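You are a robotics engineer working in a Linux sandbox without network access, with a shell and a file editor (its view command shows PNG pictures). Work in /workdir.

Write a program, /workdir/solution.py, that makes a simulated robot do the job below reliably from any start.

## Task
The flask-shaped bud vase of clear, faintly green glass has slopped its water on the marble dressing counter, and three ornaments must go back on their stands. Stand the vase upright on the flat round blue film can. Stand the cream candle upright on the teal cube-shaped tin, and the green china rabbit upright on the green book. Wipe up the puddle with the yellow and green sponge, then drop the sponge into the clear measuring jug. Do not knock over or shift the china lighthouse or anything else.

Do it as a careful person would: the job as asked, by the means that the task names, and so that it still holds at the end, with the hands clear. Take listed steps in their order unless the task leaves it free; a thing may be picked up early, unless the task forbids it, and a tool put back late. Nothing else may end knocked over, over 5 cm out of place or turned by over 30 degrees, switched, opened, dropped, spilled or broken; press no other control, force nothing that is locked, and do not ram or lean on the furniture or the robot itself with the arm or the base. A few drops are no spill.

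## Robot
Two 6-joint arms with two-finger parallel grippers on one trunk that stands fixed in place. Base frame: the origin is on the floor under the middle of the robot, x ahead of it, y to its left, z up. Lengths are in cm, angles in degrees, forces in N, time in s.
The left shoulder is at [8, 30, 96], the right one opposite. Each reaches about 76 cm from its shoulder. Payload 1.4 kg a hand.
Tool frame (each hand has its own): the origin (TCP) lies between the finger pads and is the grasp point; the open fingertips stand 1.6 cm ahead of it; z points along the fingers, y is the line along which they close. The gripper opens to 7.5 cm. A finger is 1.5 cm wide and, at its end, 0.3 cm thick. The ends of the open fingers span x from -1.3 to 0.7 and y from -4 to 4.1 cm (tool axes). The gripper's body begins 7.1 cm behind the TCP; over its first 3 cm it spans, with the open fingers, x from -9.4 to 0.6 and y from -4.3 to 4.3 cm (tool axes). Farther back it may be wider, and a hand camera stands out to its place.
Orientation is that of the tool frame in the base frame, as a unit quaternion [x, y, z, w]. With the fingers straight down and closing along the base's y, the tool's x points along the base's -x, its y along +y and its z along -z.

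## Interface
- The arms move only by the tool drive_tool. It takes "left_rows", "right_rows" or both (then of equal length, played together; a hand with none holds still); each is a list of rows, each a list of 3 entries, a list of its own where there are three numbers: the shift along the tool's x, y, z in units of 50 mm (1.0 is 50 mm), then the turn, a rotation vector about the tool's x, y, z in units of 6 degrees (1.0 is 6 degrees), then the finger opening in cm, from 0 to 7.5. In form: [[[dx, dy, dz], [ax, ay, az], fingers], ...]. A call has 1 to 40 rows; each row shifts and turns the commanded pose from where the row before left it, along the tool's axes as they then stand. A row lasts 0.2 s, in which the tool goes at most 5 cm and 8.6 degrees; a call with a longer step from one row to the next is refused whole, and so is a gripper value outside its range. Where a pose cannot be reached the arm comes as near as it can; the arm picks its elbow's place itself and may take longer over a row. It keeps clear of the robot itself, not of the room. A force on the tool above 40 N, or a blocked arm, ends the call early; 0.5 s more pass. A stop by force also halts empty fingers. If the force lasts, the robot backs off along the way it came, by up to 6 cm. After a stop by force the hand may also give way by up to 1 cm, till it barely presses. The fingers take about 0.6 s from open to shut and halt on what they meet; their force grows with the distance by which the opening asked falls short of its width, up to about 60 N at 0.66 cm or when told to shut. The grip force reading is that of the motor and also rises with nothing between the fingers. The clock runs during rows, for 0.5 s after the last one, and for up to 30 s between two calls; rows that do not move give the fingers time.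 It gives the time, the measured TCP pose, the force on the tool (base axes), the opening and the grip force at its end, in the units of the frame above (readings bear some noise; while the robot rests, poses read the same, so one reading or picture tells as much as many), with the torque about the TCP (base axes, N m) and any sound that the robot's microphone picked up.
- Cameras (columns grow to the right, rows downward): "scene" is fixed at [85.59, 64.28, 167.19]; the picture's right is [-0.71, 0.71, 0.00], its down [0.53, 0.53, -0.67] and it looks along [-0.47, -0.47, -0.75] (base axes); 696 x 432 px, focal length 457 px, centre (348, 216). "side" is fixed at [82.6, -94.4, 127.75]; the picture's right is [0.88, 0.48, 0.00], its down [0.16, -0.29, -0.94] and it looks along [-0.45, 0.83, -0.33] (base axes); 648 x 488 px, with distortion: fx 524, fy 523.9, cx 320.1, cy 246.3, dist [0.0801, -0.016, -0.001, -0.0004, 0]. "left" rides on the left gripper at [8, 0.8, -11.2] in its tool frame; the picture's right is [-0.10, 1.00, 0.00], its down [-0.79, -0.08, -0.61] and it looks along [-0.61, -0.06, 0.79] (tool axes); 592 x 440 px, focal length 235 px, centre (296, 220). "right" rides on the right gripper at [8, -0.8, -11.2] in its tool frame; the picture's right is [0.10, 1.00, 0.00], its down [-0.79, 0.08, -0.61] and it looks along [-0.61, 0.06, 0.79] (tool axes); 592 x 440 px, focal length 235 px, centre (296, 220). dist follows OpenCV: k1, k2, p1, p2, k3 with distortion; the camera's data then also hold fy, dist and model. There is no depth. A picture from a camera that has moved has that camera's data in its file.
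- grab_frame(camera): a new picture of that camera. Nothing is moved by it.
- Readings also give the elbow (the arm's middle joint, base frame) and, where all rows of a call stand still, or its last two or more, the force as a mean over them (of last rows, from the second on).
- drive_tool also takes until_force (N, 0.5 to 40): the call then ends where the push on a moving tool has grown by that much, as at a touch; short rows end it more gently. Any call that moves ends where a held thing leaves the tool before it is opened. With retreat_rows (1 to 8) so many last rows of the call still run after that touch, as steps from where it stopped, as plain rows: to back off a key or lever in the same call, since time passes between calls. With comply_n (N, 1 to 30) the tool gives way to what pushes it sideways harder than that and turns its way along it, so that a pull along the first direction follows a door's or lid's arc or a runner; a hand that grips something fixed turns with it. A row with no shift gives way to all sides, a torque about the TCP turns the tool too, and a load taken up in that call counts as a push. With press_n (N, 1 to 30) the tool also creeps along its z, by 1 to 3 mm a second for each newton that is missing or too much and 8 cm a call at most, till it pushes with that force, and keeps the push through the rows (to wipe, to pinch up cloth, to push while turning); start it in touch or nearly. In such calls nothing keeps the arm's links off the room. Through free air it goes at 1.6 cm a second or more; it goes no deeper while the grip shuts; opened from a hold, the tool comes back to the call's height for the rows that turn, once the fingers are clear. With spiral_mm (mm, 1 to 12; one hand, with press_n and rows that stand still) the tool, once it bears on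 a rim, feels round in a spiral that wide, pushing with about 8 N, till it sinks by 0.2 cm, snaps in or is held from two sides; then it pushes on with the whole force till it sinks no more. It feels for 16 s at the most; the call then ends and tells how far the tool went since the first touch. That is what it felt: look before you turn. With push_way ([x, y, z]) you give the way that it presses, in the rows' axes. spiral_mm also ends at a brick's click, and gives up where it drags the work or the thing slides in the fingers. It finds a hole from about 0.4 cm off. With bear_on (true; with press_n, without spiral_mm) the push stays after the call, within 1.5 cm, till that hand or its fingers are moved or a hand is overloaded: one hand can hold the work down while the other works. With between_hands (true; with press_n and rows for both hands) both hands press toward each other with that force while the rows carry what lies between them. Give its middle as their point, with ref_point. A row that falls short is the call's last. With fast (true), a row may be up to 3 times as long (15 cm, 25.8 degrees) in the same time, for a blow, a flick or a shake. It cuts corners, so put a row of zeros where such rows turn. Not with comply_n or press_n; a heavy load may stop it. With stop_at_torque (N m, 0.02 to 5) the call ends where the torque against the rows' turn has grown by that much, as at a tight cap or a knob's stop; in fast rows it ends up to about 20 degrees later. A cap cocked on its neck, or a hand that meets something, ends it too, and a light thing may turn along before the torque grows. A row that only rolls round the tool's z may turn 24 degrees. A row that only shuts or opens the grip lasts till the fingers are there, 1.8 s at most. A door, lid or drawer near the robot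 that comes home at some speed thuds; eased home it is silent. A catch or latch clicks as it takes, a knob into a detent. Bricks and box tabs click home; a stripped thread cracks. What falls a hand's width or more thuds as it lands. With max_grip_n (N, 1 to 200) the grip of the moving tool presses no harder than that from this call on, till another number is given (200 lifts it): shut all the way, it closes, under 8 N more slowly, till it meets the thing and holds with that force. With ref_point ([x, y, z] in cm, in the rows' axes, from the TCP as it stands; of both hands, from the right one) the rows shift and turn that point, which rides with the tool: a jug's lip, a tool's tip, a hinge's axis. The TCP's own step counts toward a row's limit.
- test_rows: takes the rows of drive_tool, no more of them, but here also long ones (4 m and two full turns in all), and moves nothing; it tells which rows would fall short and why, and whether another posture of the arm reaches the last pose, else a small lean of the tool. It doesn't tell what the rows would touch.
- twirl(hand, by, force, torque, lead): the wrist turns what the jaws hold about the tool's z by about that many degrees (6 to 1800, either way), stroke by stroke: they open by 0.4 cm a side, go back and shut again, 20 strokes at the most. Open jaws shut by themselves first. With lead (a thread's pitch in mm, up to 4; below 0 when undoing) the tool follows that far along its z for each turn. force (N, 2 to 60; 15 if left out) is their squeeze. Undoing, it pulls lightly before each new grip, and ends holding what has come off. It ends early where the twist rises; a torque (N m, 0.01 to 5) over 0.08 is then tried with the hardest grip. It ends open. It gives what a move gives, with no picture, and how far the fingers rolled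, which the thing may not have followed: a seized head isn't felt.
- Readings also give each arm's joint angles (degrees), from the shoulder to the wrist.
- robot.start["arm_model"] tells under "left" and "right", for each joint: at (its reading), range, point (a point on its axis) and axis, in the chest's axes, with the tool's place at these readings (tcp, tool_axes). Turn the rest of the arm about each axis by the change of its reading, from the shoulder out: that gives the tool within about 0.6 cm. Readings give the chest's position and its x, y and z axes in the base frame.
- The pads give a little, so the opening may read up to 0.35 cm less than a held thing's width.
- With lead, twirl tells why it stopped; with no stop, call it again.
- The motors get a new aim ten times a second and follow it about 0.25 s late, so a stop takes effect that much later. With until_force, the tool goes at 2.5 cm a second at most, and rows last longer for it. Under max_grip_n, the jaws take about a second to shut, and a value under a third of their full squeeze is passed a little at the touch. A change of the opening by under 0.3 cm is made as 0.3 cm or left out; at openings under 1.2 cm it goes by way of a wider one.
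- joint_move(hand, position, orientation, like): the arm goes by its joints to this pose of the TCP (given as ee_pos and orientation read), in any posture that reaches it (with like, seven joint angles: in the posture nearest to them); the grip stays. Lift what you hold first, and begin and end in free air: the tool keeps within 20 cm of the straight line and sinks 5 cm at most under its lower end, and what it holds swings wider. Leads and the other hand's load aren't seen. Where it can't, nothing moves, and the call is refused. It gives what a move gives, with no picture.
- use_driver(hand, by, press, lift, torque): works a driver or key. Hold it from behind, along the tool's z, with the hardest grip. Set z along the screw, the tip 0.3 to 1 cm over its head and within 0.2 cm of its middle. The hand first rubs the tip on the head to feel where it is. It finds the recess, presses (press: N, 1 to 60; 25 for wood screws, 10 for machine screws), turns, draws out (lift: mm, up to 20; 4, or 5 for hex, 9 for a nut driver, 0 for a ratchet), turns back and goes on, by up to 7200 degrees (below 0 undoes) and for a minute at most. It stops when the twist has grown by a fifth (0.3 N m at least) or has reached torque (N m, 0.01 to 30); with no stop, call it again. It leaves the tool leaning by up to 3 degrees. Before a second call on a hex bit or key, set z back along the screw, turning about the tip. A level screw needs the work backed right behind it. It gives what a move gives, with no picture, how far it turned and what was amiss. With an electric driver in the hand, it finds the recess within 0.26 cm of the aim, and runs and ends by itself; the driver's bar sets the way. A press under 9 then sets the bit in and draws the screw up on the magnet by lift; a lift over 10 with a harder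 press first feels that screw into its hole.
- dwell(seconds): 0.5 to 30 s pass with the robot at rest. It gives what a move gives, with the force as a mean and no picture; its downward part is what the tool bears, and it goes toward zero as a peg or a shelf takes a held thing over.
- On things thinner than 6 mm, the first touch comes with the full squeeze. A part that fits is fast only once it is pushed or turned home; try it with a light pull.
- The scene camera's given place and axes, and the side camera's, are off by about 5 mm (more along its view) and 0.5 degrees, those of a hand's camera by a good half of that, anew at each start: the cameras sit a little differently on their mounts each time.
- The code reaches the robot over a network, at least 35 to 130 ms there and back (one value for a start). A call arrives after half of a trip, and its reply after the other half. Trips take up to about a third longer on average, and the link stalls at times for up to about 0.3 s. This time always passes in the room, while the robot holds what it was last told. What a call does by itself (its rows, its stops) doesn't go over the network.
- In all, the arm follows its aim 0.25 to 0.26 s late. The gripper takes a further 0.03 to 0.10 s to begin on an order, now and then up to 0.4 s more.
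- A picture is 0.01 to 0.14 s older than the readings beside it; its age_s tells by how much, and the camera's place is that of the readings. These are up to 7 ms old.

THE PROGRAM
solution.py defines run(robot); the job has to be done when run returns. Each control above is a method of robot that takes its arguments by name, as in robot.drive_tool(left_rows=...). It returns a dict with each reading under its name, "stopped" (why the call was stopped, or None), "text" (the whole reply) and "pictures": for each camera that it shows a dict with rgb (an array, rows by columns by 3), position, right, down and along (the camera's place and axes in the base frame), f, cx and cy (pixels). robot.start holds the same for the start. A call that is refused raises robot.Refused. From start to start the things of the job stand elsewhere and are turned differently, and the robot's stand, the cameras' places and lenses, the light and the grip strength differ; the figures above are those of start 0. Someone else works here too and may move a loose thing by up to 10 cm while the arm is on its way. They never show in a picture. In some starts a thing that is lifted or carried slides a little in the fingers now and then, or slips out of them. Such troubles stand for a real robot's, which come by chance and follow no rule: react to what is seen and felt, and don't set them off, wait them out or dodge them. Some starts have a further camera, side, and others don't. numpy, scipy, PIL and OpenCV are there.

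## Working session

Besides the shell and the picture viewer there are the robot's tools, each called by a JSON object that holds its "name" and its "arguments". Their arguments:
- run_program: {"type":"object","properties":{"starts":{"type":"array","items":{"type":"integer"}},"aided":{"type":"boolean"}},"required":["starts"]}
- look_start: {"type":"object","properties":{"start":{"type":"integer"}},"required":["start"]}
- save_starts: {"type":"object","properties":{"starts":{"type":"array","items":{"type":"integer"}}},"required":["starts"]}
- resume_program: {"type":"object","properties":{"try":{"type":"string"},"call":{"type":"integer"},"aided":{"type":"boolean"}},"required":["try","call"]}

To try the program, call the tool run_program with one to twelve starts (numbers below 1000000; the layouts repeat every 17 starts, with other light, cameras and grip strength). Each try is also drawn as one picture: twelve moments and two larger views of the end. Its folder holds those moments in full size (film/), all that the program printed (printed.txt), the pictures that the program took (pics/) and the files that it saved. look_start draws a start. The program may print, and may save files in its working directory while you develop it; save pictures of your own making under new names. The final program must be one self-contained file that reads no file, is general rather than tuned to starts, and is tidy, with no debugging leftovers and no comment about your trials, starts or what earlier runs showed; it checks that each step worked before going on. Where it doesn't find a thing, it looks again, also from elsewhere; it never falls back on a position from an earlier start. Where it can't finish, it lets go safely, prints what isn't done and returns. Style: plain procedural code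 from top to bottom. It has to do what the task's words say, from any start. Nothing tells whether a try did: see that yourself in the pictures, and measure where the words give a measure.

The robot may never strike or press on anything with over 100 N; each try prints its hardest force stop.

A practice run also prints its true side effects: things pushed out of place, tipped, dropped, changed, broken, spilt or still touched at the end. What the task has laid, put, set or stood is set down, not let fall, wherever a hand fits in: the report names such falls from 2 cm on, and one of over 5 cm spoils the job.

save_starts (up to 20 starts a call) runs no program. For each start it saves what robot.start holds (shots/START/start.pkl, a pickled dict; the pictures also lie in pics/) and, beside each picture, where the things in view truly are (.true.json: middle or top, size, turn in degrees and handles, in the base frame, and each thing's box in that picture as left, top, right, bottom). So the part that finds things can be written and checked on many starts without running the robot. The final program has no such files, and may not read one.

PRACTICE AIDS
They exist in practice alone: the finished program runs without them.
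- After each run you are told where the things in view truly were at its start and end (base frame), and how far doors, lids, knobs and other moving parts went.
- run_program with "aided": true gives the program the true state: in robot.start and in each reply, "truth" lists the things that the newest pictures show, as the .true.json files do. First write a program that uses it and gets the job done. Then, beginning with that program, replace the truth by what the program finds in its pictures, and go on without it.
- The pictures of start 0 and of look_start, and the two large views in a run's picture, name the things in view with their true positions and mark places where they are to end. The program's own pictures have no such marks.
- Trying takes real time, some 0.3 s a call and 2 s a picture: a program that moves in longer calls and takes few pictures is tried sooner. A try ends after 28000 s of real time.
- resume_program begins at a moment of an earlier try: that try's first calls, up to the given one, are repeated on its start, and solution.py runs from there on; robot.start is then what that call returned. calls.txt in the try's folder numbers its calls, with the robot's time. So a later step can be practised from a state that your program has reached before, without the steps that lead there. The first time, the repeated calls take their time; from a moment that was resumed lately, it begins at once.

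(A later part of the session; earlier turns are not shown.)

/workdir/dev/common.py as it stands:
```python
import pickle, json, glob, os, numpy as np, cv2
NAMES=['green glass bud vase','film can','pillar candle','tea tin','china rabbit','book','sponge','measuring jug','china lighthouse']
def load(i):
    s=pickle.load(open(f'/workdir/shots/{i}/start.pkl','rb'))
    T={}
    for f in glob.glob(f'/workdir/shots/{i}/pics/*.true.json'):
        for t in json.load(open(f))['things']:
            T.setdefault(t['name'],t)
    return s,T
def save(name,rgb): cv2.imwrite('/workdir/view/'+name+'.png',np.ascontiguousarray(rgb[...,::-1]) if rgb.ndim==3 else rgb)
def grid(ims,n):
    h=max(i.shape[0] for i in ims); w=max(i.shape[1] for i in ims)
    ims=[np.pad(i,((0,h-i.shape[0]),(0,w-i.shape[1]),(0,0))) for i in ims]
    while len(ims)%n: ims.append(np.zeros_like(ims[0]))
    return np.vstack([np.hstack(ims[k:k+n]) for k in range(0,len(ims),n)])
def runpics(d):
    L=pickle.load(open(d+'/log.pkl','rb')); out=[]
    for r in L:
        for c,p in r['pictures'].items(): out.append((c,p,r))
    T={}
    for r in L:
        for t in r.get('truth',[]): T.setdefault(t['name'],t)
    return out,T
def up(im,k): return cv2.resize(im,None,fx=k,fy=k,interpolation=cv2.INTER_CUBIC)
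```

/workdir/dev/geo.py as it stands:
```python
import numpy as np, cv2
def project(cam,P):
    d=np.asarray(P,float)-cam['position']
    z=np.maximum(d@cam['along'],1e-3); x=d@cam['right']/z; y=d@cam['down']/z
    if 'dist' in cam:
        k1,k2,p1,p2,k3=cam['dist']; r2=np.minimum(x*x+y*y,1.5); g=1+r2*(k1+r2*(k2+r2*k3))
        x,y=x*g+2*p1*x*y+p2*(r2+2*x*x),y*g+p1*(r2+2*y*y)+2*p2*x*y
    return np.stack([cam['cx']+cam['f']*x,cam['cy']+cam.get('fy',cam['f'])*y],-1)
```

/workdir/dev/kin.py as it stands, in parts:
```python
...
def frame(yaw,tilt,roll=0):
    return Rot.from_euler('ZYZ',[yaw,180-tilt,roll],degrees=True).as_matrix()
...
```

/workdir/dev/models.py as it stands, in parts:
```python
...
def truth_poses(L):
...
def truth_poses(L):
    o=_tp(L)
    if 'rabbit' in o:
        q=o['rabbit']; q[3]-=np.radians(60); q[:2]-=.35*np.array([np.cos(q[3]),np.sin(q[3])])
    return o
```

View /workdir/view/a.png

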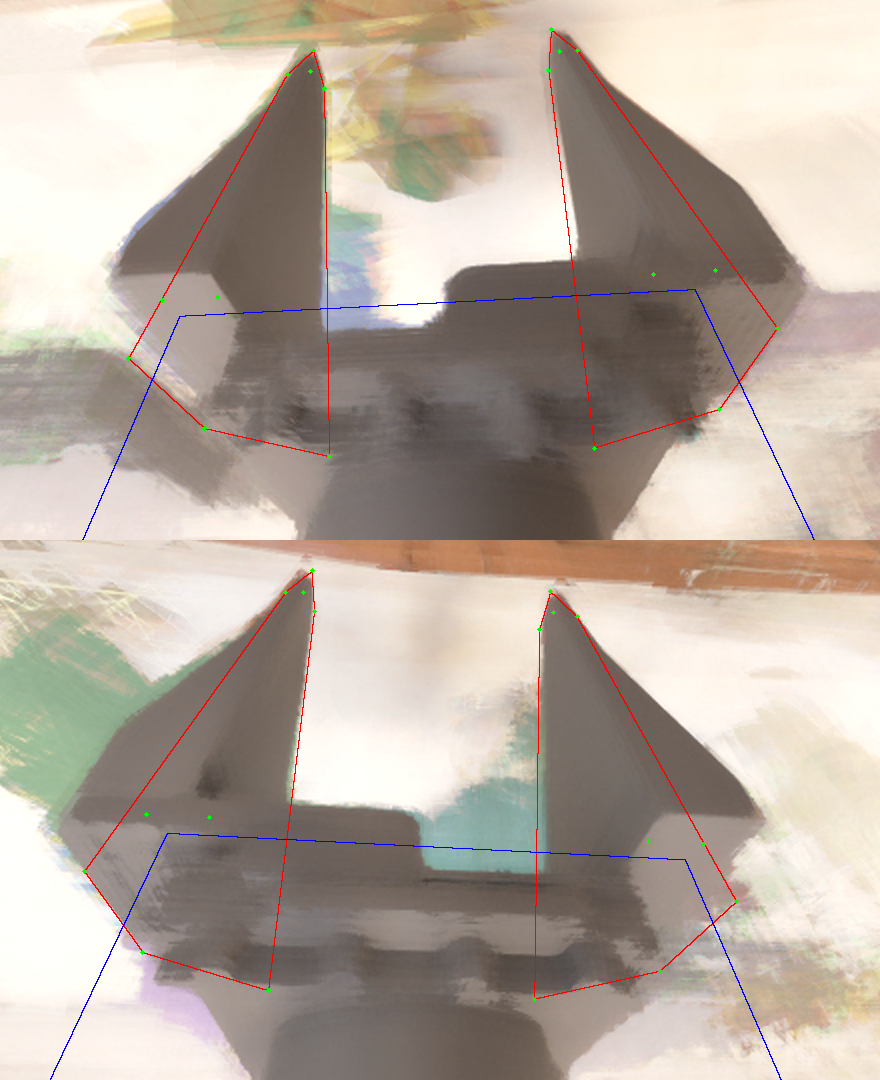

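```bash
mkdir -p /workdir/src; cd /workdir/src; cat > a_shapes.py <<'E'
"""Stand three ornaments on their stands, wipe up the puddle, drop the sponge in the jug.

Lengths are in cm. A pose is a 4 x 4 matrix; a thing's own origin is the middle of its foot.
The things are found by fitting the outlines of their known shapes to the pictures. The same
fit tells where each camera truly is, and so how far a hand lies from where its motors say.
"""
import cv2
import numpy as np
from scipy.spatial.transform import Rotation

# ---------------------------------------------------------------- geometry

SIDE = {'left': 1, 'right': -1}
UP = np.array([0., 0., 1.])


def make_pose(place=(0, 0, 0), turn=(0, 0, 0)):
    pose = np.eye(4)
    pose[:3, :3] = Rotation.from_rotvec(turn).as_matrix()
    pose[:3, 3] = place
    return pose


def tool_pose(place, heading, tilt):
    """Fingers tilted from straight down toward the heading, closing on a level line."""
    pose = make_pose(place)
    pose[:3, :3] = Rotation.from_euler('ZY', [heading, 180 - tilt], degrees=True).as_matrix()
    return pose


def shifted(pose, by):
    return make_pose(by) @ pose


def apply(pose, points):
    return np.asarray(points, float) @ pose[:3, :3].T + pose[:3, 3]


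def turn_between(a, b):
    """The rotation vector from pose a to pose b, in a's axes."""
    return Rotation.from_matrix(a[:3, :3].T @ b[:3, :3]).as_rotvec()


def between(a, b, step=2.0, turn_step=5.0):
    """Poses on the straight way from a (left out) to b."""
    shift, turn = b[:3, 3] - a[:3, 3], turn_between(a, b)
    n = int(max(1, np.ceil(np.linalg.norm(shift) / step),
                np.ceil(np.degrees(np.linalg.norm(turn)) / turn_step)))
    return [shifted(a @ make_pose(turn=turn * k / n), shift * k / n) for k in range(1, n + 1)]


def grid(*axes):
    return np.stack(np.meshgrid(*axes, indexing='ij'), -1).reshape(-1, len(axes)).astype(float)


def ring(z, radius, n=28):
    angle = np.arange(n) * 2 * np.pi / n
    return np.c_[radius * np.cos(angle), radius * np.sin(angle), np.full(n, z)]


def lathe(*profile):
    """A round body through the (height, radius) pairs, as convex parts."""
    return [np.vstack([ring(*a), ring(*b)]) for a, b in zip(profile, profile[1:])]


def egg(middle, radii):
    rings = [ring(np.sin(t), np.cos(t), 18) for t in np.radians(np.arange(-80, 81, 20))]
    return [np.vstack(rings) * radii + middle]


def block(size, rounding):
    corners, half = grid([-1, 1], [-1, 1], [-1, 1]), np.array(size) / 2
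    ways = grid([0, 1], [0, 1], [0, 1])[1:]
    return [np.vstack([corners * (half - rounding * (1 - w / np.linalg.norm(w))) for w in ways])
            + [0, 0, half[2]]]


# ---------------------------------------------------------------- the things of the job

COUNTER_Z = 81.0
COUNTER_THICKNESS = 3.0
SHAPES = {
    'book': block((12.5, 18, 2.5), .05),
    'can': lathe((0, 6.6), (1.9, 6.6)),
    'tin': block((9, 9, 8), .5),
    'sponge': block((9, 6, 3.2), .5),
    'rabbit': (lathe((0, 2.2), (.4, 2.2)) + egg((0, 0, 2.7), (2.9, 2.35, 2.5))
               + egg((1.8, 0, 6), (1.8, 1.5, 1.6))
               + egg((1.4, .7, 8.4), (.4, .4, 1.7)) + egg((1.4, -.7, 8.4), (.4, .4, 1.7))),
    'vase': lathe((0, 2.6), (3, 3.4), (8.5, 1.4), (13, 2)),
    'candle': lathe((0, 2.6), (10, 2.6)),
    'lighthouse': lathe((0, 3), (1.2, 3), (1.3, 2.1), (9.2, 1.4), (9.6, 2), (9.7, 1),
                        (11.2, 1.4), (12.7, .1)),
    'jug': lathe((0, 5), (14.5, 5.9)),
}
HEIGHT = {name: np.vstack(parts)[:, 2].max() for name, parts in SHAPES.items()}
# The lighthouse is white like the marble, so it is known by its brown band, lamp and roof.
PAINTED = dict(SHAPES, lighthouse=lathe((4.2, 1.85), (5.6, 1.7))
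               + lathe((9.7, 1), (11.1, 1), (11.2, 1.4), (12.7, .1)))
# The turn, in degrees, after which a thing looks the same again.
PERIOD = {'book': 180, 'tin': 90, 'sponge': 180, 'rabbit': 360}
# Colours, with the marble as white: ranges of hue, of saturation and of log brightness.
PAINTS = {
    'book': [((190, 262), (.13, 2), (-2.5, -.25))],
    'can': [((75, 140), (.12, 2), (-2.5, 0))],
    'tin': [((160, 197), (.14, 2), (-2.5, 0))],
    'sponge': [((200, 296), (.3, 3), (-2.5, 0))],
    'rabbit': [((195, 280), (.08, 2), (-3, -.55))],
    'vase': [((200, 265), (.07, .6), (-.9, .3))],
    'candle': [((268, 305), (.045, .36), (-.65, .3))],
    'lighthouse': [((275, 340), (.22, 2), (-1.8, -.1))],
}


def hand_parts(opening):
    """The fingers, the gripper's body and its barrel, as convex parts in the tool frame."""
    finger = np.array([[.6, 0, 1.6], [.6, .2, 1.6], [-1, 0, 1.6], [-1, .3, 1.6], [.7, 0, 0],
                       [.7, .45, 0], [.7, 1.45, -4], [.6, 0, -6.8], [.6, 1.9, -6.4],
                       [-1.5, 2.7, -6.8], [-5.5, 2.7, -6.8], [-8.5, 0, -6.8]]) + [0, opening / 2, 0]
    body = grid([-9.4, .8], [-4.3, 4.3], [-10.1, -6.6])
    barrel = lathe((-19, 2.9), (-10, 2.9))[0] - [4.4, 0, 0]
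    return [finger, finger * [1, -1, 1], body, barrel]


E
cat > b_see.py <<'E'
# ---------------------------------------------------------------- what is known

robot = None
reading = {}    # the newest readings
belief = {}     # poses of the things and the counter, and each camera's error
mount = {}      # how far a hand camera sits off its nominal place, in the tool frame
holding = {}    # hand: (thing, its pose in the tool frame)
memory = {}     # the covariance of all beliefs, and other notes
SLOT = {name: slice(6 * k, 6 * k + 6) for k, name in
        enumerate(['scene', 'side', 'left', 'right', 'counter', *SHAPES])}


def doubt(name, shift, turn, afresh=False):
    """Widen a belief by these standard deviations (cm, degrees)."""
    cover, slot = memory['cover'], SLOT[name]
    if afresh:
        cover[slot, :] = cover[:, slot] = 0
    spread = np.r_[np.broadcast_to(shift, 3), np.radians(np.broadcast_to(turn, 3))]
    cover[slot, slot] += np.diag(spread ** 2 + 1e-9)


def begin(the_robot):
    global robot
    robot = the_robot
    for store in (reading, belief, mount, holding, memory):
        store.clear()
    reading.update(robot.start)
    memory.update(cover=np.eye(6 * len(SLOT)), white={}, looked_from={})
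    for camera in ('scene', 'side', 'left', 'right'):
        belief[camera] = np.eye(4)
        doubt(camera, .6, 4 if camera in SIDE else .5, afresh=True)


def read_pose(hand):
    turn = Rotation.from_quat(reading[hand + '_orientation']).as_rotvec()
    return make_pose(reading[hand + '_ee_pos'], turn)


def true_pose(hand):
    return read_pose(hand) @ belief[hand]


def place_of(name):
    return belief[name][:3, 3]


def middle_of(name):
    return apply(belief[name], [0, 0, HEIGHT[name] / 2])


def known_things():
    return [name for name in SHAPES if name in belief]


# ---------------------------------------------------------------- pictures

def project(view, points):
    local = (points - view['eye'][:3, 3]) @ view['eye'][:3, :3]
    depth = np.maximum(local[..., 2], .01)
    x, y = local[..., 0] / depth, local[..., 1] / depth
    if 'dist' in view:
        k1, k2, p1, p2, k3 = view['dist']
        r2 = np.minimum(x * x + y * y, 1.5)
        gain = 1 + r2 * (k1 + r2 * (k2 + r2 * k3))
        x, y = (x * gain + 2 * p1 * x * y + p2 * (r2 + 2 * x * x),
                y * gain + 2 * p2 * x * y + p1 * (r2 + 2 * y * y))
    return np.stack([view['cx'] + view['f'] * x, view['cy'] + view.get('fy', view['f']) * y], -1)


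def depth_of(view, points):
    return (points - view['eye'][:3, 3]) @ view['eye'][:3, 2]


def sample(image, pixels, outside=0):
    """The image at an array of pixels, which has two leading axes."""
    at = (np.clip(pixels, -9, 9999) - .5).astype(np.float32)
    return cv2.remap(image, at[..., 0], at[..., 1], cv2.INTER_LINEAR,
                     borderMode=cv2.BORDER_CONSTANT, borderValue=outside)


def silhouette(view, parts, grow=0):
    mask = np.zeros(view['rgb'].shape[:2], np.uint8)
    for part in parts:
        part = part[depth_of(view, part) > .3]
        if len(part) > 2:
            hull = cv2.convexHull(np.clip(project(view, part) - .5, -2e4, 2e4).astype(np.float32))
            cv2.fillConvexPoly(mask, np.round(hull * 8).astype(np.int32), 1, 8, 3)
    return cv2.dilate(mask, np.ones((2 * grow + 1,) * 2, np.uint8))


def outline(view, parts, count):
    """About so many points on the outline of the parts, and their outward ways in the picture."""
    if min(depth_of(view, part).min() for part in parts) < 1:
        return np.zeros((0, 3)), np.zeros((0, 2))
    pixels = [project(view, part).astype(np.float32) for part in parts]
    step = max(1.5, cv2.arcLength(cv2.convexHull(np.vstack(pixels)), True) / count)
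    hulls = [cv2.convexHull(p, returnPoints=False)[:, 0] for p in pixels]
    points, normals = [], []
    for part, flat, hull in zip(parts, pixels, hulls):
        loop = np.r_[hull, hull[0]]
        sides = np.diff(flat[loop], axis=0)
        lengths = np.hypot(*sides.T) + 1e-9
        run = np.r_[0, np.cumsum(lengths)]
        at = np.arange(step / 2, run[-1], step)
        k = np.searchsorted(run, at) - 1
        share = ((at - run[k]) / lengths[k])[:, None]
        points.append(part[loop[k]] * (1 - share) + part[loop[k + 1]] * share)
        normals.append(sides[k, ::-1] * [1, -1] / lengths[k, None])
    points, normals = np.vstack(points), np.vstack(normals)
    beside = project(view, points) + normals
    keep = np.ones(len(points), bool)
    for flat, hull in zip(pixels, hulls):
        corners = flat[hull]
        outward = (np.roll(corners, -1, 0) - corners)[:, ::-1] * [1, -1]
        keep &= (beside @ outward.T - (corners * outward).sum(1)).max(1) > 0
    return points[keep], normals[keep]


def aim(view):
    """Set the view's camera to where it is now believed to have been."""
    view['pivot'] = view['read'] @ belief[view['camera']]
    view['eye'] = view['pivot'] @ view['seat']


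def robot_mask(view):
    parts = []
    for hand in SIDE:
        tool = true_pose(hand)
        parts += [apply(tool, part) for part in hand_parts(reading[hand + '_width'])]
        if hand != view['camera']:
            joints = [apply(tool, [8, 0, -11.5]), apply(tool, [-8, 0, -16]), apply(tool, [-4.4, 0, -24]),
                      reading[hand + '_elbow'], [8, 30 * SIDE[hand], 96]]
            parts += [np.vstack(egg(a, r) + egg(b, 4.5)) for a, b, r in zip(joints, joints[1:], (2, 5, 4.5, 4.5))]
    mask = silhouette(view, parts, 4)
    if view['camera'] in SIDE:
        mask[int(view['cy'] + .55 * view['f']):] = 1
    return mask


def make_view(camera, picture):
    """A picture with its camera, its colours relative to the marble, and the robot masked out."""
    eye = make_pose(picture['position'])
    eye[:3, :3] = np.c_[picture['right'], picture['down'], picture['along']]
    view = dict(picture, camera=camera, read=eye, seat=np.eye(4), paint={})
    if camera in SIDE:
        view['read'] = read_pose(camera)
        view['seat'] = shifted(np.linalg.inv(view['read']) @ eye, mount.get(camera, np.zeros(3)))
    aim(view)
    view['robot'] = robot_mask(view)
    log = np.log(cv2.GaussianBlur(picture['rgb'].astype(np.float32), (0, 0), .6) + 6)
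    colour = np.dstack([log[..., 0] - log[..., 1], log[..., 2] - log[..., 1], log.mean(2)])
    front = place_of('counter')[0] if 'counter' in belief else 42
    top = grid(np.arange(2, 24) + front, np.arange(-60, 61), [COUNTER_Z])
    pixels = project(view, top[depth_of(view, top) > 2])[None]
    marble = sample(colour, pixels)[sample(view['robot'], pixels, 1) == 0] if pixels.size else []
    if len(marble) > 60:
        marble = marble[marble[:, 2] >= np.median(marble[:, 2])]
        memory['white'][camera] = np.median(marble, 0)
    view['colour'] = colour - memory['white'].get(camera, np.percentile(colour, 80, axis=(0, 1)))
    view['colour'] = view['colour'].astype(np.float32)
    return view


def paint(view, name):
    """For each pixel, how well it has the thing's colour, from 0 to 1."""
    if name not in view['paint']:
        red, blue, light = view['colour'].transpose(2, 0, 1)
        hue, saturation = np.degrees(np.arctan2(blue, red)) % 360, np.hypot(red, blue)
        if name == 'counter':
            match = np.clip(2 - saturation / .08, 0, 1) * np.clip((light + .75) / .2, 0, 1)
        elif name == 'jug':
            match = np.clip(-light / .3, 0, 1)
        else:
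            match = np.zeros_like(hue)
            for ranges in PAINTS[name]:
                softness = (12, .6 * ranges[1][0], .2)
                fits = [np.clip(np.minimum(value - low, high - value) / soft + .5, 0, 1) for
                        value, (low, high), soft in zip((hue, saturation, light), ranges, softness)]
                match = np.maximum(match, np.prod(fits, 0))
        view['paint'][name] = match.astype(np.float32)
    return view['paint'][name]


def in_front(view, name, pose):
    """The other things that may hide this one in the view."""
    eye, front = view['eye'][:2, 3], []
    for other in known_things():
        rise = place_of(other)[2] - pose[2, 3]
        nearer = np.linalg.norm(place_of(other)[:2] - eye) < np.linalg.norm(pose[:2, 3] - eye)
        if other != name and (name == 'counter' or rise > 1 or
                              nearer and rise + HEIGHT[other] > 1 and other != 'book'):
            front.append(other)
    return front


def open_mask(view, others):
    parts = [apply(belief[other], part) for other in others for part in SHAPES[other]]
    return 1 - np.maximum(silhouette(view, parts, 1), view['robot']).astype(np.float32)


# ---------------------------------------------------------------- finding things

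def probes(view, parts, gap, count=48):
    """Points just inside and just outside the outline."""
    points, normals = outline(view, parts, count)
    across = normals @ view['eye'][:3, :2].T
    gap = np.maximum(gap, 1.2 * depth_of(view, points) / view['f'])[:, None]
    return points - across * gap, points + across * gap


def match(view, name, pose, shifts, visible, gap=.45):
    """How well the thing fits the picture at each shift of the pose, and how much of it shows."""
    parts = [apply(pose, part) for part in PAINTED[name]]
    inner, outer = probes(view, parts, gap)
    if len(inner) < 8:
        return np.zeros(len(shifts)), np.zeros(len(shifts))
    core = np.vstack([(part[::max(1, len(part) // 7)] + part.mean(0)) / 2 for part in parts])
    count = len(inner)
    pixels = project(view, np.vstack([inner, outer, core]) + shifts[:, None])
    seen, colour = sample(visible, pixels), sample(paint(view, name), pixels)
    if name == 'jug':
        both = seen[:, :count] * seen[:, count:2 * count]
        step = np.clip((colour[:, :count] - colour[:, count:2 * count]) / .2, -.5, 1)
        return (both * step).mean(1), both.mean(1)
    good = seen * (1.5 * colour - .5)
    spill = (seen * colour)[:, count:2 * count]
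    score = .6 * good[:, :count].mean(1) + .4 * good[:, 2 * count:].mean(1) - spill.mean(1)
    return score, seen[:, :count].mean(1)


def search(name, views, middle, reach, step=1.0, turns=None):
    """The best pose of the thing around the middle, in all views together, and its mean score."""
    if turns is None:
        turns = np.radians(np.arange(0, PERIOD.get(name, 1), 45 if name == 'rabbit' else 15))
    spots = grid(*(np.arange(-r, r + step / 2, step) for r in reach), [0])
    if name != 'jug' and step >= 1:
        centres = (spots + apply(middle, np.vstack(PAINTED[name]).mean(0)))[None]
        hints = [sample(cv2.blur(paint(v, name), (9, 9)), project(v, centres))[0] for v in views]
        spots = spots[np.max(hints, 0) > .1]
    best = (-9, middle, 0)
    tiles = np.round(spots / 14)
    for tile in np.unique(tiles, axis=0):
        near = spots[(tiles == tile).all(1)]
        base = shifted(middle, near.mean(0))
        masks = [open_mask(view, in_front(view, name, base)) for view in views]
        for turn in turns:
            pose = base.copy()
            pose[:3, :3] = make_pose(turn=UP * turn)[:3, :3] @ base[:3, :3]
            score, shown = np.sum([match(view, name, pose, near - near.mean(0), mask, .25 + .4 * step)
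                                   for view, mask in zip(views, masks)], 0)
            k = np.argmax(score)
            if score[k] > best[0]:
                best = (score[k], shifted(pose, near[k] - near.mean(0)), shown[k])
    if step >= 1 and best[0] > -9:
        turns = np.radians(np.arange(-2, 3) * (12 if name == 'rabbit' else 4)) if name in PERIOD else [0]
        return search(name, views, best[1], (1.2, 1.2), .3, turns)
    return best[1], best[0] / max(best[2], .6), best[2]


E
cat > /workdir/dev/build.sh <<'E'
cd /workdir; cat src/[a-z]_*.py > dev/sol.py
E
cd /workdir/dev; sh build.sh; cat > t_scene.py <<'E'
import sol, time, sys
from sol import *
from common import load, runpics, save, glob
from models import truth_poses
import types
def test(tag,s,pics,tp):
    begin(types.SimpleNamespace(start=s)); reading.update(pics[0][2])
    views=[make_view(c,p) for c,p,r in pics]; t=time.time(); out=''
    for name in SHAPES:
        pose,sc,sh=search(name,views,make_pose([52,0,81]),(20,64))
        e=pose[:2,3]-tp[name][:2]
        if sc>.15: belief[name]=pose
        ya=(np.degrees(np.arctan2(pose[1,0],pose[0,0])-tp[name][3])+PERIOD.get(name,0)/2)%PERIOD.get(name,1e-9)-PERIOD.get(name,0)/2
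        out+=f' {name[:3]} {np.hypot(*e):4.1f}{"!" if np.hypot(*e)>2.5 else " "}{sc:.2f}'+(f'/{ya:.0f}' if name in PERIOD else '')
    print(tag,out,round(time.time()-t,1))
for i in range(int(sys.argv[1]),int(sys.argv[2])):
    s,T=load(i); test(i,s,[('scene',s['pictures']['scene'],s)],truth_poses(T.values()))
E
python t_scene.py 0 17
```

```text
0  boo  0.0 0.49/-2 can  0.2 0.61 tin  0.6 0.48/-1 spo  0.4 0.91/1 rab 47.9!0.45/59 vas  0.2 0.86 can  1.3 0.66 lig  0.1 0.69 jug  0.3 0.73 0.9
1  boo  2.2 0.99/2 can  0.4 0.60 tin  0.4 0.52/4 spo  1.7 0.89/-89 rab  0.5 0.77/-4 vas  0.2 0.78 can  0.8 0.46 lig  0.1 0.55 jug  0.3 0.87 0.7
2  boo  1.1 0.89/-1 can  2.4 0.73 tin  0.6 0.36/1 spo  2.1 0.92/2 rab  1.5 0.72/175 vas  1.4 0.64 can  2.0 0.46 lig  1.4 0.61 jug 97.7!0.50 0.6
3  boo  0.7 0.82/-2 can  1.6 0.59 tin  0.7 0.91/0 spo  1.4 0.71/3 rab  0.4 0.63/-172 vas  1.0 0.84 can  1.9 0.67 lig 61.2!0.30 jug 44.8!0.57 0.7
4  boo  3.1!0.96/0 can  2.2 0.59 tin  3.0!0.58/-4 spo  2.0 0.63/-14 rab 52.5!0.44/48 vas  2.4 0.80 can  2.6!0.53 lig  2.8!0.55 jug  1.7 0.82 0.6
5  boo  4.3!0.58/88 can  0.3 0.57 tin  0.8 0.54/-1 spo  0.7 1.08/-2 rab  0.9 0.69/3 vas  0.6 0.92 can  4.1!0.44 lig  0.7 0.72 jug  0.7 0.82 0.9
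6  boo  1.6 1.12/2 can  0.6 0.62 tin  0.7 0.64/-3 spo  0.4 1.00/-0 rab 51.2!0.70/-166 vas  0.8 0.80 can 20.8!0.40 lig  0.4 0.62 jug 27.6!0.64 1.1
7  boo  1.5 0.75/1 can  2.1 0.44 tin  1.2 0.80/-1 spo  1.4 0.99/-1 rab  1.3 0.62/108 vas  1.4 0.85 can  0.9 0.57 lig 61.2!0.44 jug 27.7!0.54 1.0
8  boo  0.7 1.01/0 can  0.6 0.56 tin  1.2 0.50/-5 spo  0.9 0.89/7 rab 54.4!0.63/106 vas  0.9 0.76 can  2.5 0.58 lig 74.3!0.45 jug 25.9!0.63 1.0
9  boo  2.7!0.66/3 can  3.2!0.55 tin  2.1 0.79/1 spo  3.0!0.90/1 rab  1.7 0.52/16 vas  2.4 0.66 can  2.5!0.39 lig  1.8 0.60 jug  4.1!0.71 0.9
10  boo  1.3 0.53/0 can  0.7 0.74 tin  1.3 0.62/0 spo  0.3 0.82/-2 rab 43.2!0.43/65 vas  0.9 0.71 can  1.1 0.60 lig  0.4 0.67 jug 23.3!0.70 0.9
11  boo  2.8!0.66/2 can  1.6 0.62 tin  1.0 0.60/-1 spo  1.7 1.04/0 rab 49.2!0.57/21 vas  1.3 0.65 can  1.0 0.68 lig 72.8!0.33 jug 30.8!0.77 0.7
12  boo  2.7!0.89/-2 can  1.6 0.71 tin  2.3 0.65/1 spo  1.1 0.84/-1 rab  1.7 0.66/5 vas  1.5 0.83 can  1.0 0.49 lig  1.6 0.70 jug  1.2 0.68 0.7
13  boo  1.1 0.87/0 can  1.9 0.67 tin  1.2 0.74/2 spo  1.9 1.13/-0 rab  1.5 0.60/-90 vas  1.7 0.86 can  1.3 0.52 lig  1.1 0.55 jug  7.9!0.51 0.9
14  boo  1.0 0.76/-2 can  1.1 0.70 tin  0.9 0.60/8 spo  1.1 1.10/2 rab  1.0 0.67/172 vas  1.2 0.81 can  2.0 0.51 lig  1.0 0.65 jug  0.9 0.91 0.5
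15  boo  9.6!0.58/45 can  3.5!0.16 tin  3.6!0.52/6 spo  3.9!0.55/-72 rab 52.7!0.09/20 vas  3.2!0.16 can  4.9!0.39 lig  3.2!0.53 jug  2.0 0.80 0.9
16  boo  0.9 0.65/0 can  0.2 0.67 tin  0.4 0.80/1 spo  0.4 1.08/-2 rab  0.5 0.82/9 vas  0.4 0.81 can  0.8 0.54 lig 70.3!0.50 jug 38.9!0.63 0.9
```

```bash
cd /workdir/src; python - <<'E'
s=open('b_see.py').read()
s=s[:s.index('def probes(')]
s+='''def edge_of(view, name, pose, count):
    """Points on the outline of a thing, or on the counter's front edge, and their outward ways."""
    if name != 'counter':
        return outline(view, [apply(pose, part) for part in PAINTED[name]], count)
    drop = COUNTER_THICKNESS if view['eye'][0, 3] < pose[0, 3] else 0
    points = apply(pose, grid([0], np.linspace(-70, 70, 2 * count), [-drop]))
    points = points[depth_of(view, points) > 4]
    along = project(view, points + pose[:3, 1]) - project(view, points)
    return points, along[:, ::-1] * [-1, 1] / np.linalg.norm(along, axis=1, keepdims=True)


def match(view, name, pose, shifts, visible, gap=.5):
    """How well the thing fits the picture at each shift of the pose, and how much of it shows.

    Its colour should lie just inside its outline and in its core, and not just outside.
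    """
    points, normals = edge_of(view, name, pose, 48)
    count = len(points)
    if count < 8:
        return np.zeros(len(shifts)), np.zeros(len(shifts))
    across = normals @ view['eye'][:3, :2].T
    across *= np.maximum(gap, 1.2 * depth_of(view, points) / view['f'])[:, None]
    core = points - 3 * across
    if name not in ('counter', 'jug'):
        core = apply(pose, np.vstack([(p[::max(1, len(p) // 7)] + p.mean(0)) / 2 for p in PAINTED[name]]))
    pixels = project(view, np.vstack([points - across, points + across, core]) + shifts[:, None])
    seen = np.split(sample(visible, pixels), [count, 2 * count], 1)
    if name == 'jug':
        return glass_match(view, pixels[:, :count], pixels[:, count:2 * count], seen[0] * seen[1])
    inner, outer, core = np.split(sample(paint(view, name), pixels), [count, 2 * count], 1)
    score = (.6 * (seen[0] * (1.5 * inner - .5)).mean(1) + .4 * (seen[2] * (1.5 * core - .5)).mean(1)
             - (seen[1] * outer).mean(1))
    return score, seen[0].mean(1)


def glass_match(view, inner, outer, seen):
    """Clear glass shows as a slight dimming of whatever lies behind it."""
    change = sample(view['colour'], inner) - sample(view['colour'], outer)
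    dimming, tint = -change[..., 2], np.hypot(change[..., 0], change[..., 1])
    fits = np.clip(dimming / .06, -.5, 1) * np.clip((.45 - np.abs(dimming)) / .15, 0, 1)
    fits = fits * np.clip((.12 - tint) / .05, 0, 1)
    return (seen * fits).mean(1), seen.mean(1)


def free_spots(name, spots):
    """Those of the places where the thing could stand: on the counter and not in another thing."""
    free = spots[:, 0] > place_of('counter')[0] + 1
    for other in known_things():
        if other != name and abs(place_of(other)[2] - spots[0, 2]) < 1:
            free &= np.linalg.norm(spots - place_of(other), axis=1) > GIRTH[name] + GIRTH[other] - 1
    return free


def search(name, views, middle, reach, step=1.0, turns=None):
    """The best pose of the thing around the middle in all views together, its score, how much shows."""
    if turns is None:
        turns = np.radians(np.arange(0, PERIOD.get(name, 1), 45 if name == 'rabbit' else 15))
    spots = grid(*(np.arange(-r, r + step / 2, step) for r in reach), [0])
    if step >= 1 and name != 'counter':
        spots = spots[free_spots(name, spots + middle[:3, 3])]
    if step >= 1 and name in PAINTS and len(spots):
        centres = (spots + apply(middle, PAINTED[name][len(PAINTED[name]) // 3].mean(0)))[None]
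        hints = [sample(cv2.blur(paint(v, name), (9, 9)), project(v, centres))[0] for v in views]
        spots = spots[np.max(hints, 0) > .1]
    best = (-9, middle, 0)
    tiles = np.round(spots / 9)
    for tile in np.unique(tiles, axis=0):
        near = spots[(tiles == tile).all(1)]
        base = shifted(middle, near.mean(0))
        masks = [open_mask(view, in_front(view, name, base)) for view in views]
        for turn in turns:
            pose = base.copy()
            pose[:3, :3] = make_pose(turn=UP * turn)[:3, :3] @ base[:3, :3]
            score, shown = np.sum([match(view, name, pose, near - near.mean(0), mask, .3 + .35 * step)
                                   for view, mask in zip(views, masks)], 0)
            k = np.argmax(score)
            if score[k] > best[0]:
                best = (score[k], shifted(pose, near[k] - near.mean(0)), shown[k])
    if step >= 1 and best[0] > -9:
        turns = np.radians(np.arange(-2, 3) * (12 if name == 'rabbit' else 4)) if name in PERIOD else [0]
        return search(name, views, best[1], np.minimum(reach, 1.2), .3, turns)
    return best[1], best[0] / max(best[2], .5), best[2]


def register(view):
    """A first rough fix of a hand camera: the error that brings the known things into place."""
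    slot = SLOT[view['camera']]
    cover = memory['cover'][slot, slot] + np.diag([.1] * 3 + [1e-4] * 3)
    root, draw = np.linalg.cholesky(cover), np.random.default_rng(0)
    names = [name for name in known_things() if name != 'jug' and not carried(name)]
    masks = {name: open_mask(view, in_front(view, name, belief[name])) for name in names}
    axes, pivot = view['pivot'][:3, :3], view['pivot'][:3, 3]
    best = np.zeros(6)
    for spread in (1.2, .5, .2):
        tries = np.vstack([best, best + spread * draw.standard_normal((900, 6))])
        errors = tries @ root.T
        score = -.025 * (tries ** 2).sum(1)
        for name in names:
            shifts = errors[:, :3] @ axes.T + np.cross(errors[:, 3:] @ axes.T, middle_of(name) - pivot)
            score += np.maximum(match(view, name, belief[name], -shifts, masks[name], .8)[0], 0)
        best = tries[np.argmax(score)]
    return root @ best


def edge_offsets(view, name, reach):
    """Outline points, their outward ways, and how far out the edge truly lies, in pixels."""
    points, normals = edge_of(view, name, belief[name], 70)
    if not len(points):
        return points, normals, np.zeros(0), np.zeros(0)
    scale = view['f'] / depth_of(view, points)
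    steps = np.linspace(-1, 1, 41) * (np.maximum(reach * scale, 2) + 1.5)[:, None]
    rays = project(view, points)[:, None] + steps[..., None] * normals[:, None]
    seen = sample(open_mask(view, in_front(view, name, belief[name])), rays).min(1) > .5
    colour = sample(paint(view, name), rays)
    level = np.clip(colour[:, :14].mean(1, keepdims=True) / 2, .3, .5)
    run = np.cumsum(colour - level, 1)
    k, row = run.argmax(1), np.arange(len(points))
    offsets = (steps[row, k] + steps[row, np.minimum(k + 1, 40)]) / 2
    clear = (run[row, k] > .2 * (k + 1)) & (run[row, k] - run[:, -1] > .15 * (40 - k))
    good = seen & clear & (k > 3) & (k < 37)
    if reach < .7:
        slope = np.linalg.norm(np.diff(sample(view['rgb'].astype(np.float32), rays), axis=1), axis=2)
        halfway = (steps[:, 1:] + steps[:, :-1]) / 2
        weight = (slope * np.exp(-.5 * ((halfway - offsets[:, None]) / 1.5) ** 2)) ** 3 + 1e-9
        offsets = (weight * halfway).sum(1) / weight.sum(1)
    return points[good], normals[good], offsets[good], scale[good]


def nudge(change, views):
    """Move all beliefs by their share of a change."""
    for name, slot in SLOT.items():
        if name in belief:
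            step = make_pose(change[slot][:3], change[slot][3:])
            if name in SHAPES or name == 'counter':
                place = place_of(name) + step[:3, 3]
                belief[name] = step @ belief[name]
                belief[name][:3, 3] = place
            else:
                belief[name] = belief[name] @ step
    for view in views:
        aim(view)


def refine(views, names, moved):
    """Fit cameras and things to the outlines: an iterated Kalman step. moved is the change so far."""
    prior = np.linalg.inv(memory['cover'])
    for reach in (1.5, 1.2, .9, .6, .45, .35):
        normal, pull = prior.copy(), -prior @ moved
        for view, shown in zip(views, names):
            for name in shown:
                points, normals, offsets, scale = edge_offsets(view, name, reach)
                if len(points) < 5:
                    continue
                ahead = project(view, points[:, None] + .01 * np.eye(3)) - project(view, points)[:, None]
                slope = np.einsum('nij,nj->ni', ahead, normals) / .01
                axes, pivot = view['pivot'][:3, :3], view['pivot'][:3, 3]
                rows = np.zeros((len(points), len(moved)))
                rows[:, SLOT[name]] = np.c_[slope, np.cross(points - place_of(name), slope)]
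                rows[:, SLOT[view['camera']]] = -np.c_[slope @ axes, np.cross(points - pivot, slope) @ axes]
                noise = np.hypot(.5, .06 * scale)
                weight = 1 / (1 + (offsets / np.maximum(reach * scale / 2.5, noise)) ** 2)
                weight *= min(.5, (8 if name == 'counter' else 20) / len(points)) / noise ** 2
                normal += rows.T @ (rows * weight[:, None])
                pull += rows.T @ (offsets * weight)
        change = np.linalg.solve(normal, pull)
        nudge(change, views)
        moved = moved + change
    memory['cover'] = np.linalg.inv(normal)


def carried(name):
    return any(thing == name for thing, _ in holding.values())


def fit_at(view, name):
    """The thing's score within a little of where it is believed to be, and how much of it shows."""
    shifts = grid(*[[-.6, -.3, 0, .3, .6]] * 2, [0])
    score, shown = match(view, name, belief[name], shifts, open_mask(view, in_front(view, name, belief[name])))
    k = np.argmax(score)
    return score[k] / max(shown[k], .05), shown[k]


def settle(views):
    """Bring the beliefs into line with the views, by the things that are where they should be."""
    moved = np.zeros(len(memory['cover']))
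    for view in views:
        if view['camera'] in SIDE:
            moved[SLOT[view['camera']]] = register(view)
    nudge(moved, views)
    names = [['counter'] + [name for name in known_things() if name not in ('jug', 'lighthouse')
                            and fit_at(view, name)[0] > .15] for view in views]
    refine(views, names, moved)


def adopt(name, pose, spread=1.0):
    """Believe anew that the thing stands in this pose."""
    belief[name] = pose
    doubt(name, (spread, spread, .03), (.1, .1, 8 if name in PERIOD else .1), afresh=True)


def find_mount(hand, pictures):
    """Find the hand camera's true seat from where its own open fingers show."""
    view = make_view(hand, pictures[-1])
    light = np.max([p['rgb'].mean(2) / np.percentile(p['rgb'], 90) for p in pictures], 0)
    light = np.clip(light, .3, .6).astype(np.float32)
    view['eye'] = np.linalg.inv(view['pivot']) @ view['eye']
    shifts = grid(*[np.arange(-.9, .91, .1)] * 3)
    score = -.05 * (shifts ** 2).sum(1)
    for finger in hand_parts(reading[hand + '_width'])[:2]:
        points, normals = outline(view, [finger], 120)
        pixels = project(view, points)
        inward = (normals[:, 0] * (pixels[:, 0] - view['cx']) < 0) & (pixels[:, 1] < pixels[:, 1].min() + 90)
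        use = inward | (points[:, 2] > -.5)
        pixels = project(view, points[use] - shifts[:, None])
        score += (sample(light, pixels + normals[use]) - sample(light, pixels - normals[use])).mean(1)
    mount[hand] = shifts[np.argmax(score)]


def find_all(views):
    """Find the counter and the things: first in the fixed cameras, then in all views together."""
    fixed = [view for view in views if view['camera'] == 'scene']
    if 'counter' not in belief:
        belief['counter'] = search('counter', fixed, make_pose([40, 0, COUNTER_Z]), (16, 0))[0]
        doubt('counter', (1, .01, .02), (.02, .02, 1), afresh=True)
    area = make_pose(place_of('counter') + [17, 0, 0])
    for group, names in ((fixed, ('book', 'can', 'tin', 'sponge', 'vase')), (views, SHAPES)):
        for name in names:
            pose, score, _ = search(name, group, area, (16, 68))
            belief.pop(name, None)
            if score > .25:
                adopt(name, pose)
        settle(views)


'''
open('b_see.py','w').write(s)
s=open('a_shapes.py').read()
s=s.replace("# The lighthouse is white","GIRTH = {name: np.abs(np.vstack(parts)[:, :2]).max(0).min() for name, parts in SHAPES.items()}\n# The lighthouse is white")
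open('a_shapes.py','w').write(s)
s=open('b_see.py').read()
s=s.replace("""        elif name == 'jug':
            match = np.clip(-light / .3, 0, 1)
""","")
open('b_see.py','w').write(s)
E
cd /workdir/dev; sh build.sh; cat > viz.py <<'E'
import sol, cv2, numpy as np
from sol import *
def overlay(view,k=1):
    im=cv2.resize(view['rgb'],None,fx=k,fy=k,interpolation=cv2.INTER_CUBIC)
    for n in ['counter']+known_things():
        pts,nr=edge_of(view,n,belief[n],60*k) if n=='counter' else outline(view,[apply(belief[n],p) for p in SHAPES[n]],60*k)
        for u in project(view,pts)*k:
            if 0<=u[0]<im.shape[1] and 0<=u[1]<im.shape[0]: im[int(u[1]),int(u[0])]=(255,0,0)
    return im
def errs(tp):
    out=''; E={n:place_of(n)[:2]-tp[n][:2] for n in known_things()}; m=np.median(list(E.values()),0)
    for n in SHAPES:
        if n not in E: out+=f' {n[:4]} MISSING'; continue
        p=belief[n]; P=PERIOD.get(n,1e-9); ya=(np.degrees(np.arctan2(p[1,0],p[0,0])-tp[n][3])+P/2)%P-P/2
        e=np.hypot(*(E[n]-m)); out+=f' {n[:4]} {e:.1f}{"!!!" if e>1.5 else ""}'+(f'/{ya:.0f}' if n in PERIOD else '')
    return f'{m.round(1)}'+out
def herr(h):
    return f'{h} t{belief[h][:3,3].round(1)} r{np.degrees(Rotation.from_matrix(belief[h][:3,:3]).as_rotvec()).round(1)}'
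E
cat > t_survey.py <<'E'
import time, sys, types
from viz import *
import common as C
from models import truth_poses
ims=[]
for run in sorted(C.glob.glob('/workdir/runs/005*')):
    P,T=C.runpics(run); t=time.time()
    begin(types.SimpleNamespace(start=P[0][2])); reading.update(P[4][2])
    for h in SIDE: find_mount(h,[p for c,p,r in P[:6] if c==h])
    views=[]
    for c,p,r in P[4:8]: reading.update(r); views.append(make_view(c,p))
    find_all(views)
    print(run[-7:],errs(truth_poses(T.values())),place_of('counter').round(1),round(time.time()-t,1)); print('   ',herr('left'),herr('right'),mount['left'].round(1),mount['right'].round(1))
    print('   ',' '.join(n[:4]+str([round(float(fit_at(v,n)[0]),1) for v in views]).replace(' ','') for n in known_things()))
    ims+=[overlay(v)[:260] for v in views[:2]]
C.save('a',C.grid(ims[:8],2))
E
python t_survey.py
```

```text
_start1 [ 0.2 -0.2] book 0.5/0 can 0.3 tin 0.3/0 spon 0.4/-1 rabb 0.2/6 vase 0.1 cand MISSING ligh 0.1 jug 0.1 [48. -0. 81.] 7.0
    left t[ 0.9  0.6 -0.1] r[ 1.2 -7.   0.8] right t[-0.1 -0.6 -1.3] r[-2.6 -0.  -7.2] [-0.  -0.2  0.6] [-0.2 -0.   0.9]
    book[0.7,0.8,0.7,0.9] can[0.8,0.9,0.8,1.0] tin[0.8,0.9,0.8,1.0] spon[1.0,0.8,1.0,0.8] rabb[0.4,0.7,0.7,0.5] vase[0.8,0.8,0.9,0.8] ligh[0.5,0.3,0.6,0.6] jug[0.6,0.7,1.0,0.5]
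start10 [-0.1 -0.2] book 1.0/-0 can 0.1 tin 0.5/-1 spon 0.4/-2 rabb 0.5/1 vase 0.2 cand 0.1 ligh 0.2 jug 0.1 [47.8  0.  81. ] 6.8
    left t[0.6 0.  0.3] r[ 2.2 -1.6 -1.4] right t[-0.3  0.3 -0.5] r[-0.3  0.8  2.3] [-0.   0.4  0.7] [-0.  -0.7 -0. ]
    book[0.6,0.8,0.6,0.8] can[0.7,0.8,0.8,0.8] tin[1.2,1.2,0.9,0.8] spon[1.0,0.9,1.0,0.7] rabb[0.4,0.5,0.5,0.6] vase[0.6,0.7,0.7,1.0] cand[0.7,0.8,0.6,0.4] ligh[0.3,0.4,0.7,0.5] jug[0.7,0.6,0.7,0.7]
start15 [0.4 1.1] book 0.9/-1 can 0.3 tin 0.3/-1 spon 0.3/-1 rabb MISSING vase 0.1 cand 0.1 ligh 0.2 jug 0.0 [37.1 -0.  81. ] 9.9
    left t[0.9 1.6 0.1] r[ 1.2 -1.4  0.5] right t[ 0.1  1.1 -1.3] r[ 0.9 -3.7  0.5] [-0.7  0.2  0.8] [-0.1  0.2  0.5]
    book[1.6,1.4,0.7,0.6] can[0.8,1.0,0.8,0.9] tin[0.5,1.0,0.7,0.9] spon[1.0,1.0,1.0,0.8] vase[0.9,0.9,0.9,0.8] cand[0.7,0.7,0.7,0.7] ligh[0.5,0.5,0.7,0.5] jug[0.7,0.7,0.9,0.6]
_start2 [-0.5  0.3] book 1.4/-0 can 0.1 tin 0.3/1 spon 0.4/2 rabb MISSING vase 0.2 cand 0.2 ligh 0.6 jug 0.6 [45.5  0.  81. ] 9.9
    left t[ 1.6  1.  -0.6] r[-1.4  2.5 -3.4] right t[ 1.   0.1 -1.3] r[ 1.7 -0.6 -1.3] [-0.2 -0.2  0.9] [-0.4 -0.   0.7]
    book[1.3,0.6,0.9,-0.4] can[0.9,0.9,0.9,0.7] tin[1.2,1.1,0.7,0.2] spon[1.0,0.8,0.9,0.8] vase[0.8,1.0,0.8,0.5] cand[0.7,0.5,0.4,0.9] ligh[0.4,0.2,0.7,0.8] jug[0.6,0.6,0.7,0.7]
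_start3 [0.9 0.6] book 1.6!!!/-1 can 0.5 tin 0.5/-1 spon 0.4/-0 rabb 0.7/8 vase 0.0 cand 0.2 ligh 0.2 jug 0.9 [41.3 -0.  81. ] 10.9
    left t[-0.3  0.1 -0.9] r[ 1.7 -6.   2.5] right t[ 0.2  0.3 -0.8] r[ 0.4 -3.2  4.4] [ 0.3 -0.   0.8] [-0.6 -0.1  0.7]
    book[0.7,0.7,0.9,0.5] can[0.8,1.0,0.8,0.7] tin[0.1,0.9,1.0,0.9] spon[1.0,1.0,0.7,1.3] rabb[0.4,0.6,0.5,0.5] vase[1.0,0.9,0.9,0.9] cand[0.6,0.6,0.5,0.5] ligh[0.3,0.1,0.4,0.8] jug[0.6,0.7,0.6,0.6]
_start7 [0.8 1.1] book 0.9/-1 can 0.4 tin 0.6/-1 spon 0.5/-2 rabb 0.6/11 vase 0.2 cand 0.1 ligh 0.1 jug 0.5 [35.3  0.  81. ] 9.1
    left t[ 0.6  1.8 -0.5] r[-0.3 -2.3  0.3] right t[-0.2  1.2 -1.5] r[-0.1 -3.5  1.5] [0.1 0.1 0.8] [-0.2  0.1  0.7]
    book[1.4,0.9,0.9,0.7] can[0.9,0.9,0.7,0.5] tin[0.9,1.0,0.8,0.9] spon[1.0,0.9,0.9,0.7] rabb[0.4,0.6,0.6,0.6] vase[0.8,0.5,0.9,0.9] cand[0.7,0.6,0.3,0.3] ligh[0.4,0.3,0.3,0.4] jug[0.7,0.9,0.6,0.5]
```

View /workdir/view/a.png

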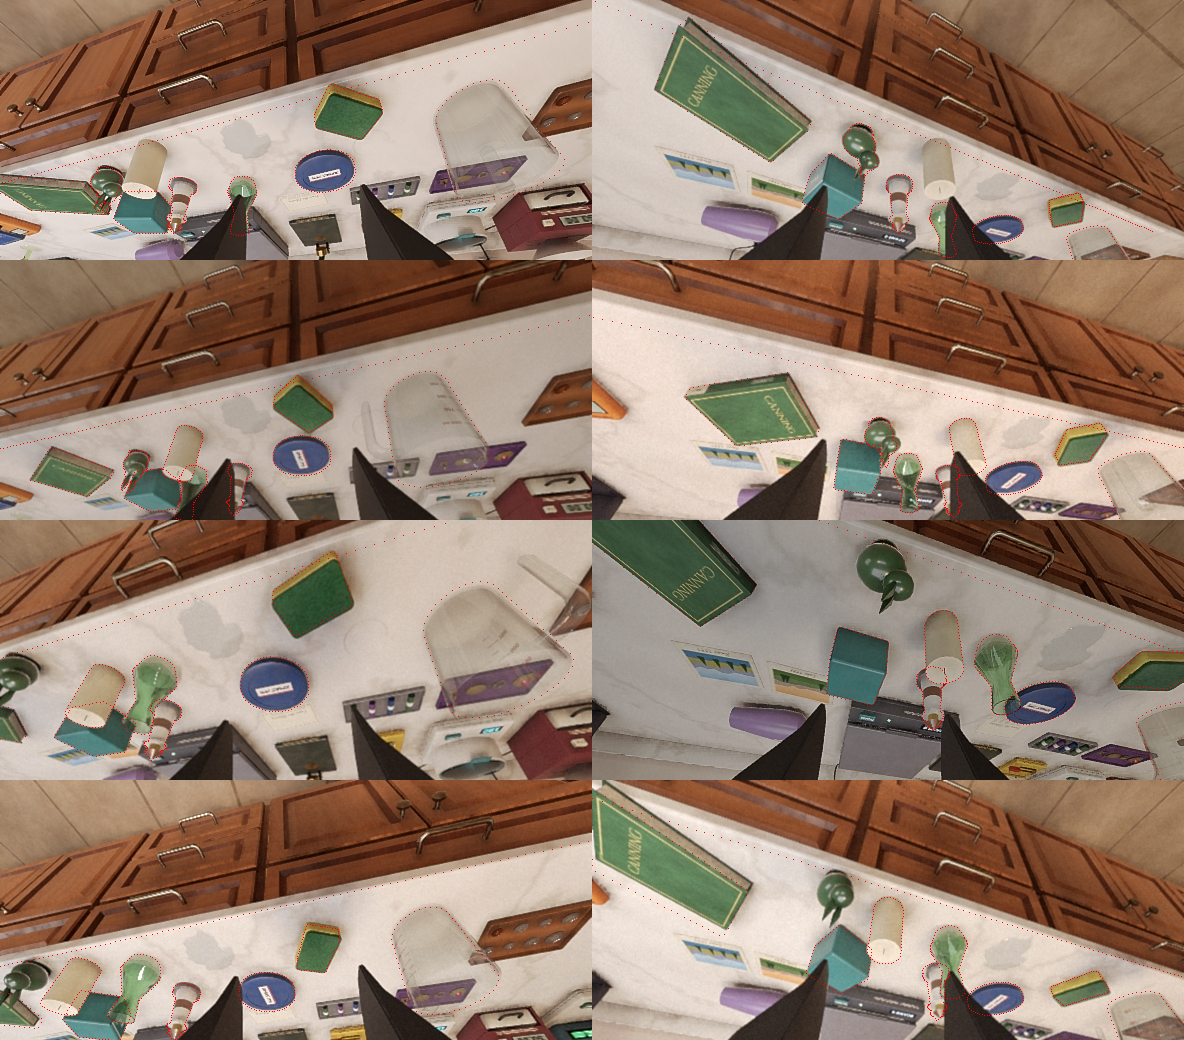

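```bash
cd /workdir/src; python - <<'E'
s=open('b_see.py').read()
s=s.replace("""    along = project(view, points + pose[:3, 1]) - project(view, points)
    return points, along[:, ::-1] * [-1, 1] / np.linalg.norm(along, axis=1, keepdims=True)
""","""    along = project(view, points + pose[:3, 1]) - project(view, points)
    return points, along[:, ::-1] * [1, -1] / np.linalg.norm(along, axis=1, keepdims=True)
""")
s=s.replace("return score, seen[0].mean(1)","return score, .6 * seen[0].mean(1) + .4 * seen[2].mean(1)")
open('b_see.py','w').write(s)
E
cd ../dev; sh build.sh; cat > t.py <<'E'
import types
from viz import *
import common as C
ims=[]
for i,h in ((0,'right'),(3,'right'),(1,'left')):
    s,T=C.load(i); begin(types.SimpleNamespace(start=s)); p=s['pictures'][h]
    find_mount(h,[p]); print(mount[h]); v=make_view(h,p); k=5
    im=C.up((255*(p['rgb']/255)**.6).astype(np.uint8),k)
    for f in hand_parts(7.5)[:2]:
        pts,n=outline(v,[apply(v['pivot'],f)],300)
        for u in (project(v,pts)*k).astype(int): cv2.circle(im,tuple(u),1,(255,0,0),-1)
    ims.append(np.hstack([im[170*k:320*k,195*k:255*k],im[170*k:320*k,335*k:385*k]]) if len(ims)<2 else im[170*k:320*k,195*k:255*k])
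C.save('a',np.hstack(ims))
for h in SIDE:
    M=[]
    for i in range(34):
        s,T=C.load(i); begin(types.SimpleNamespace(start=s)); find_mount(h,[s['pictures'][h]]); M.append(mount[h])
    print(h,np.mean(M,0).round(2),np.std(M,0).round(2))
E
python t.py
```

```text
[0.1 0.3 0.7]
[-0.6 -0.1  0.6]
[-0.1 -0.2  0.5]
left [-0.14 -0.01  0.59] [0.28 0.21 0.23]
right [-0.07 -0.    0.45] [0.33 0.23 0.28]
```

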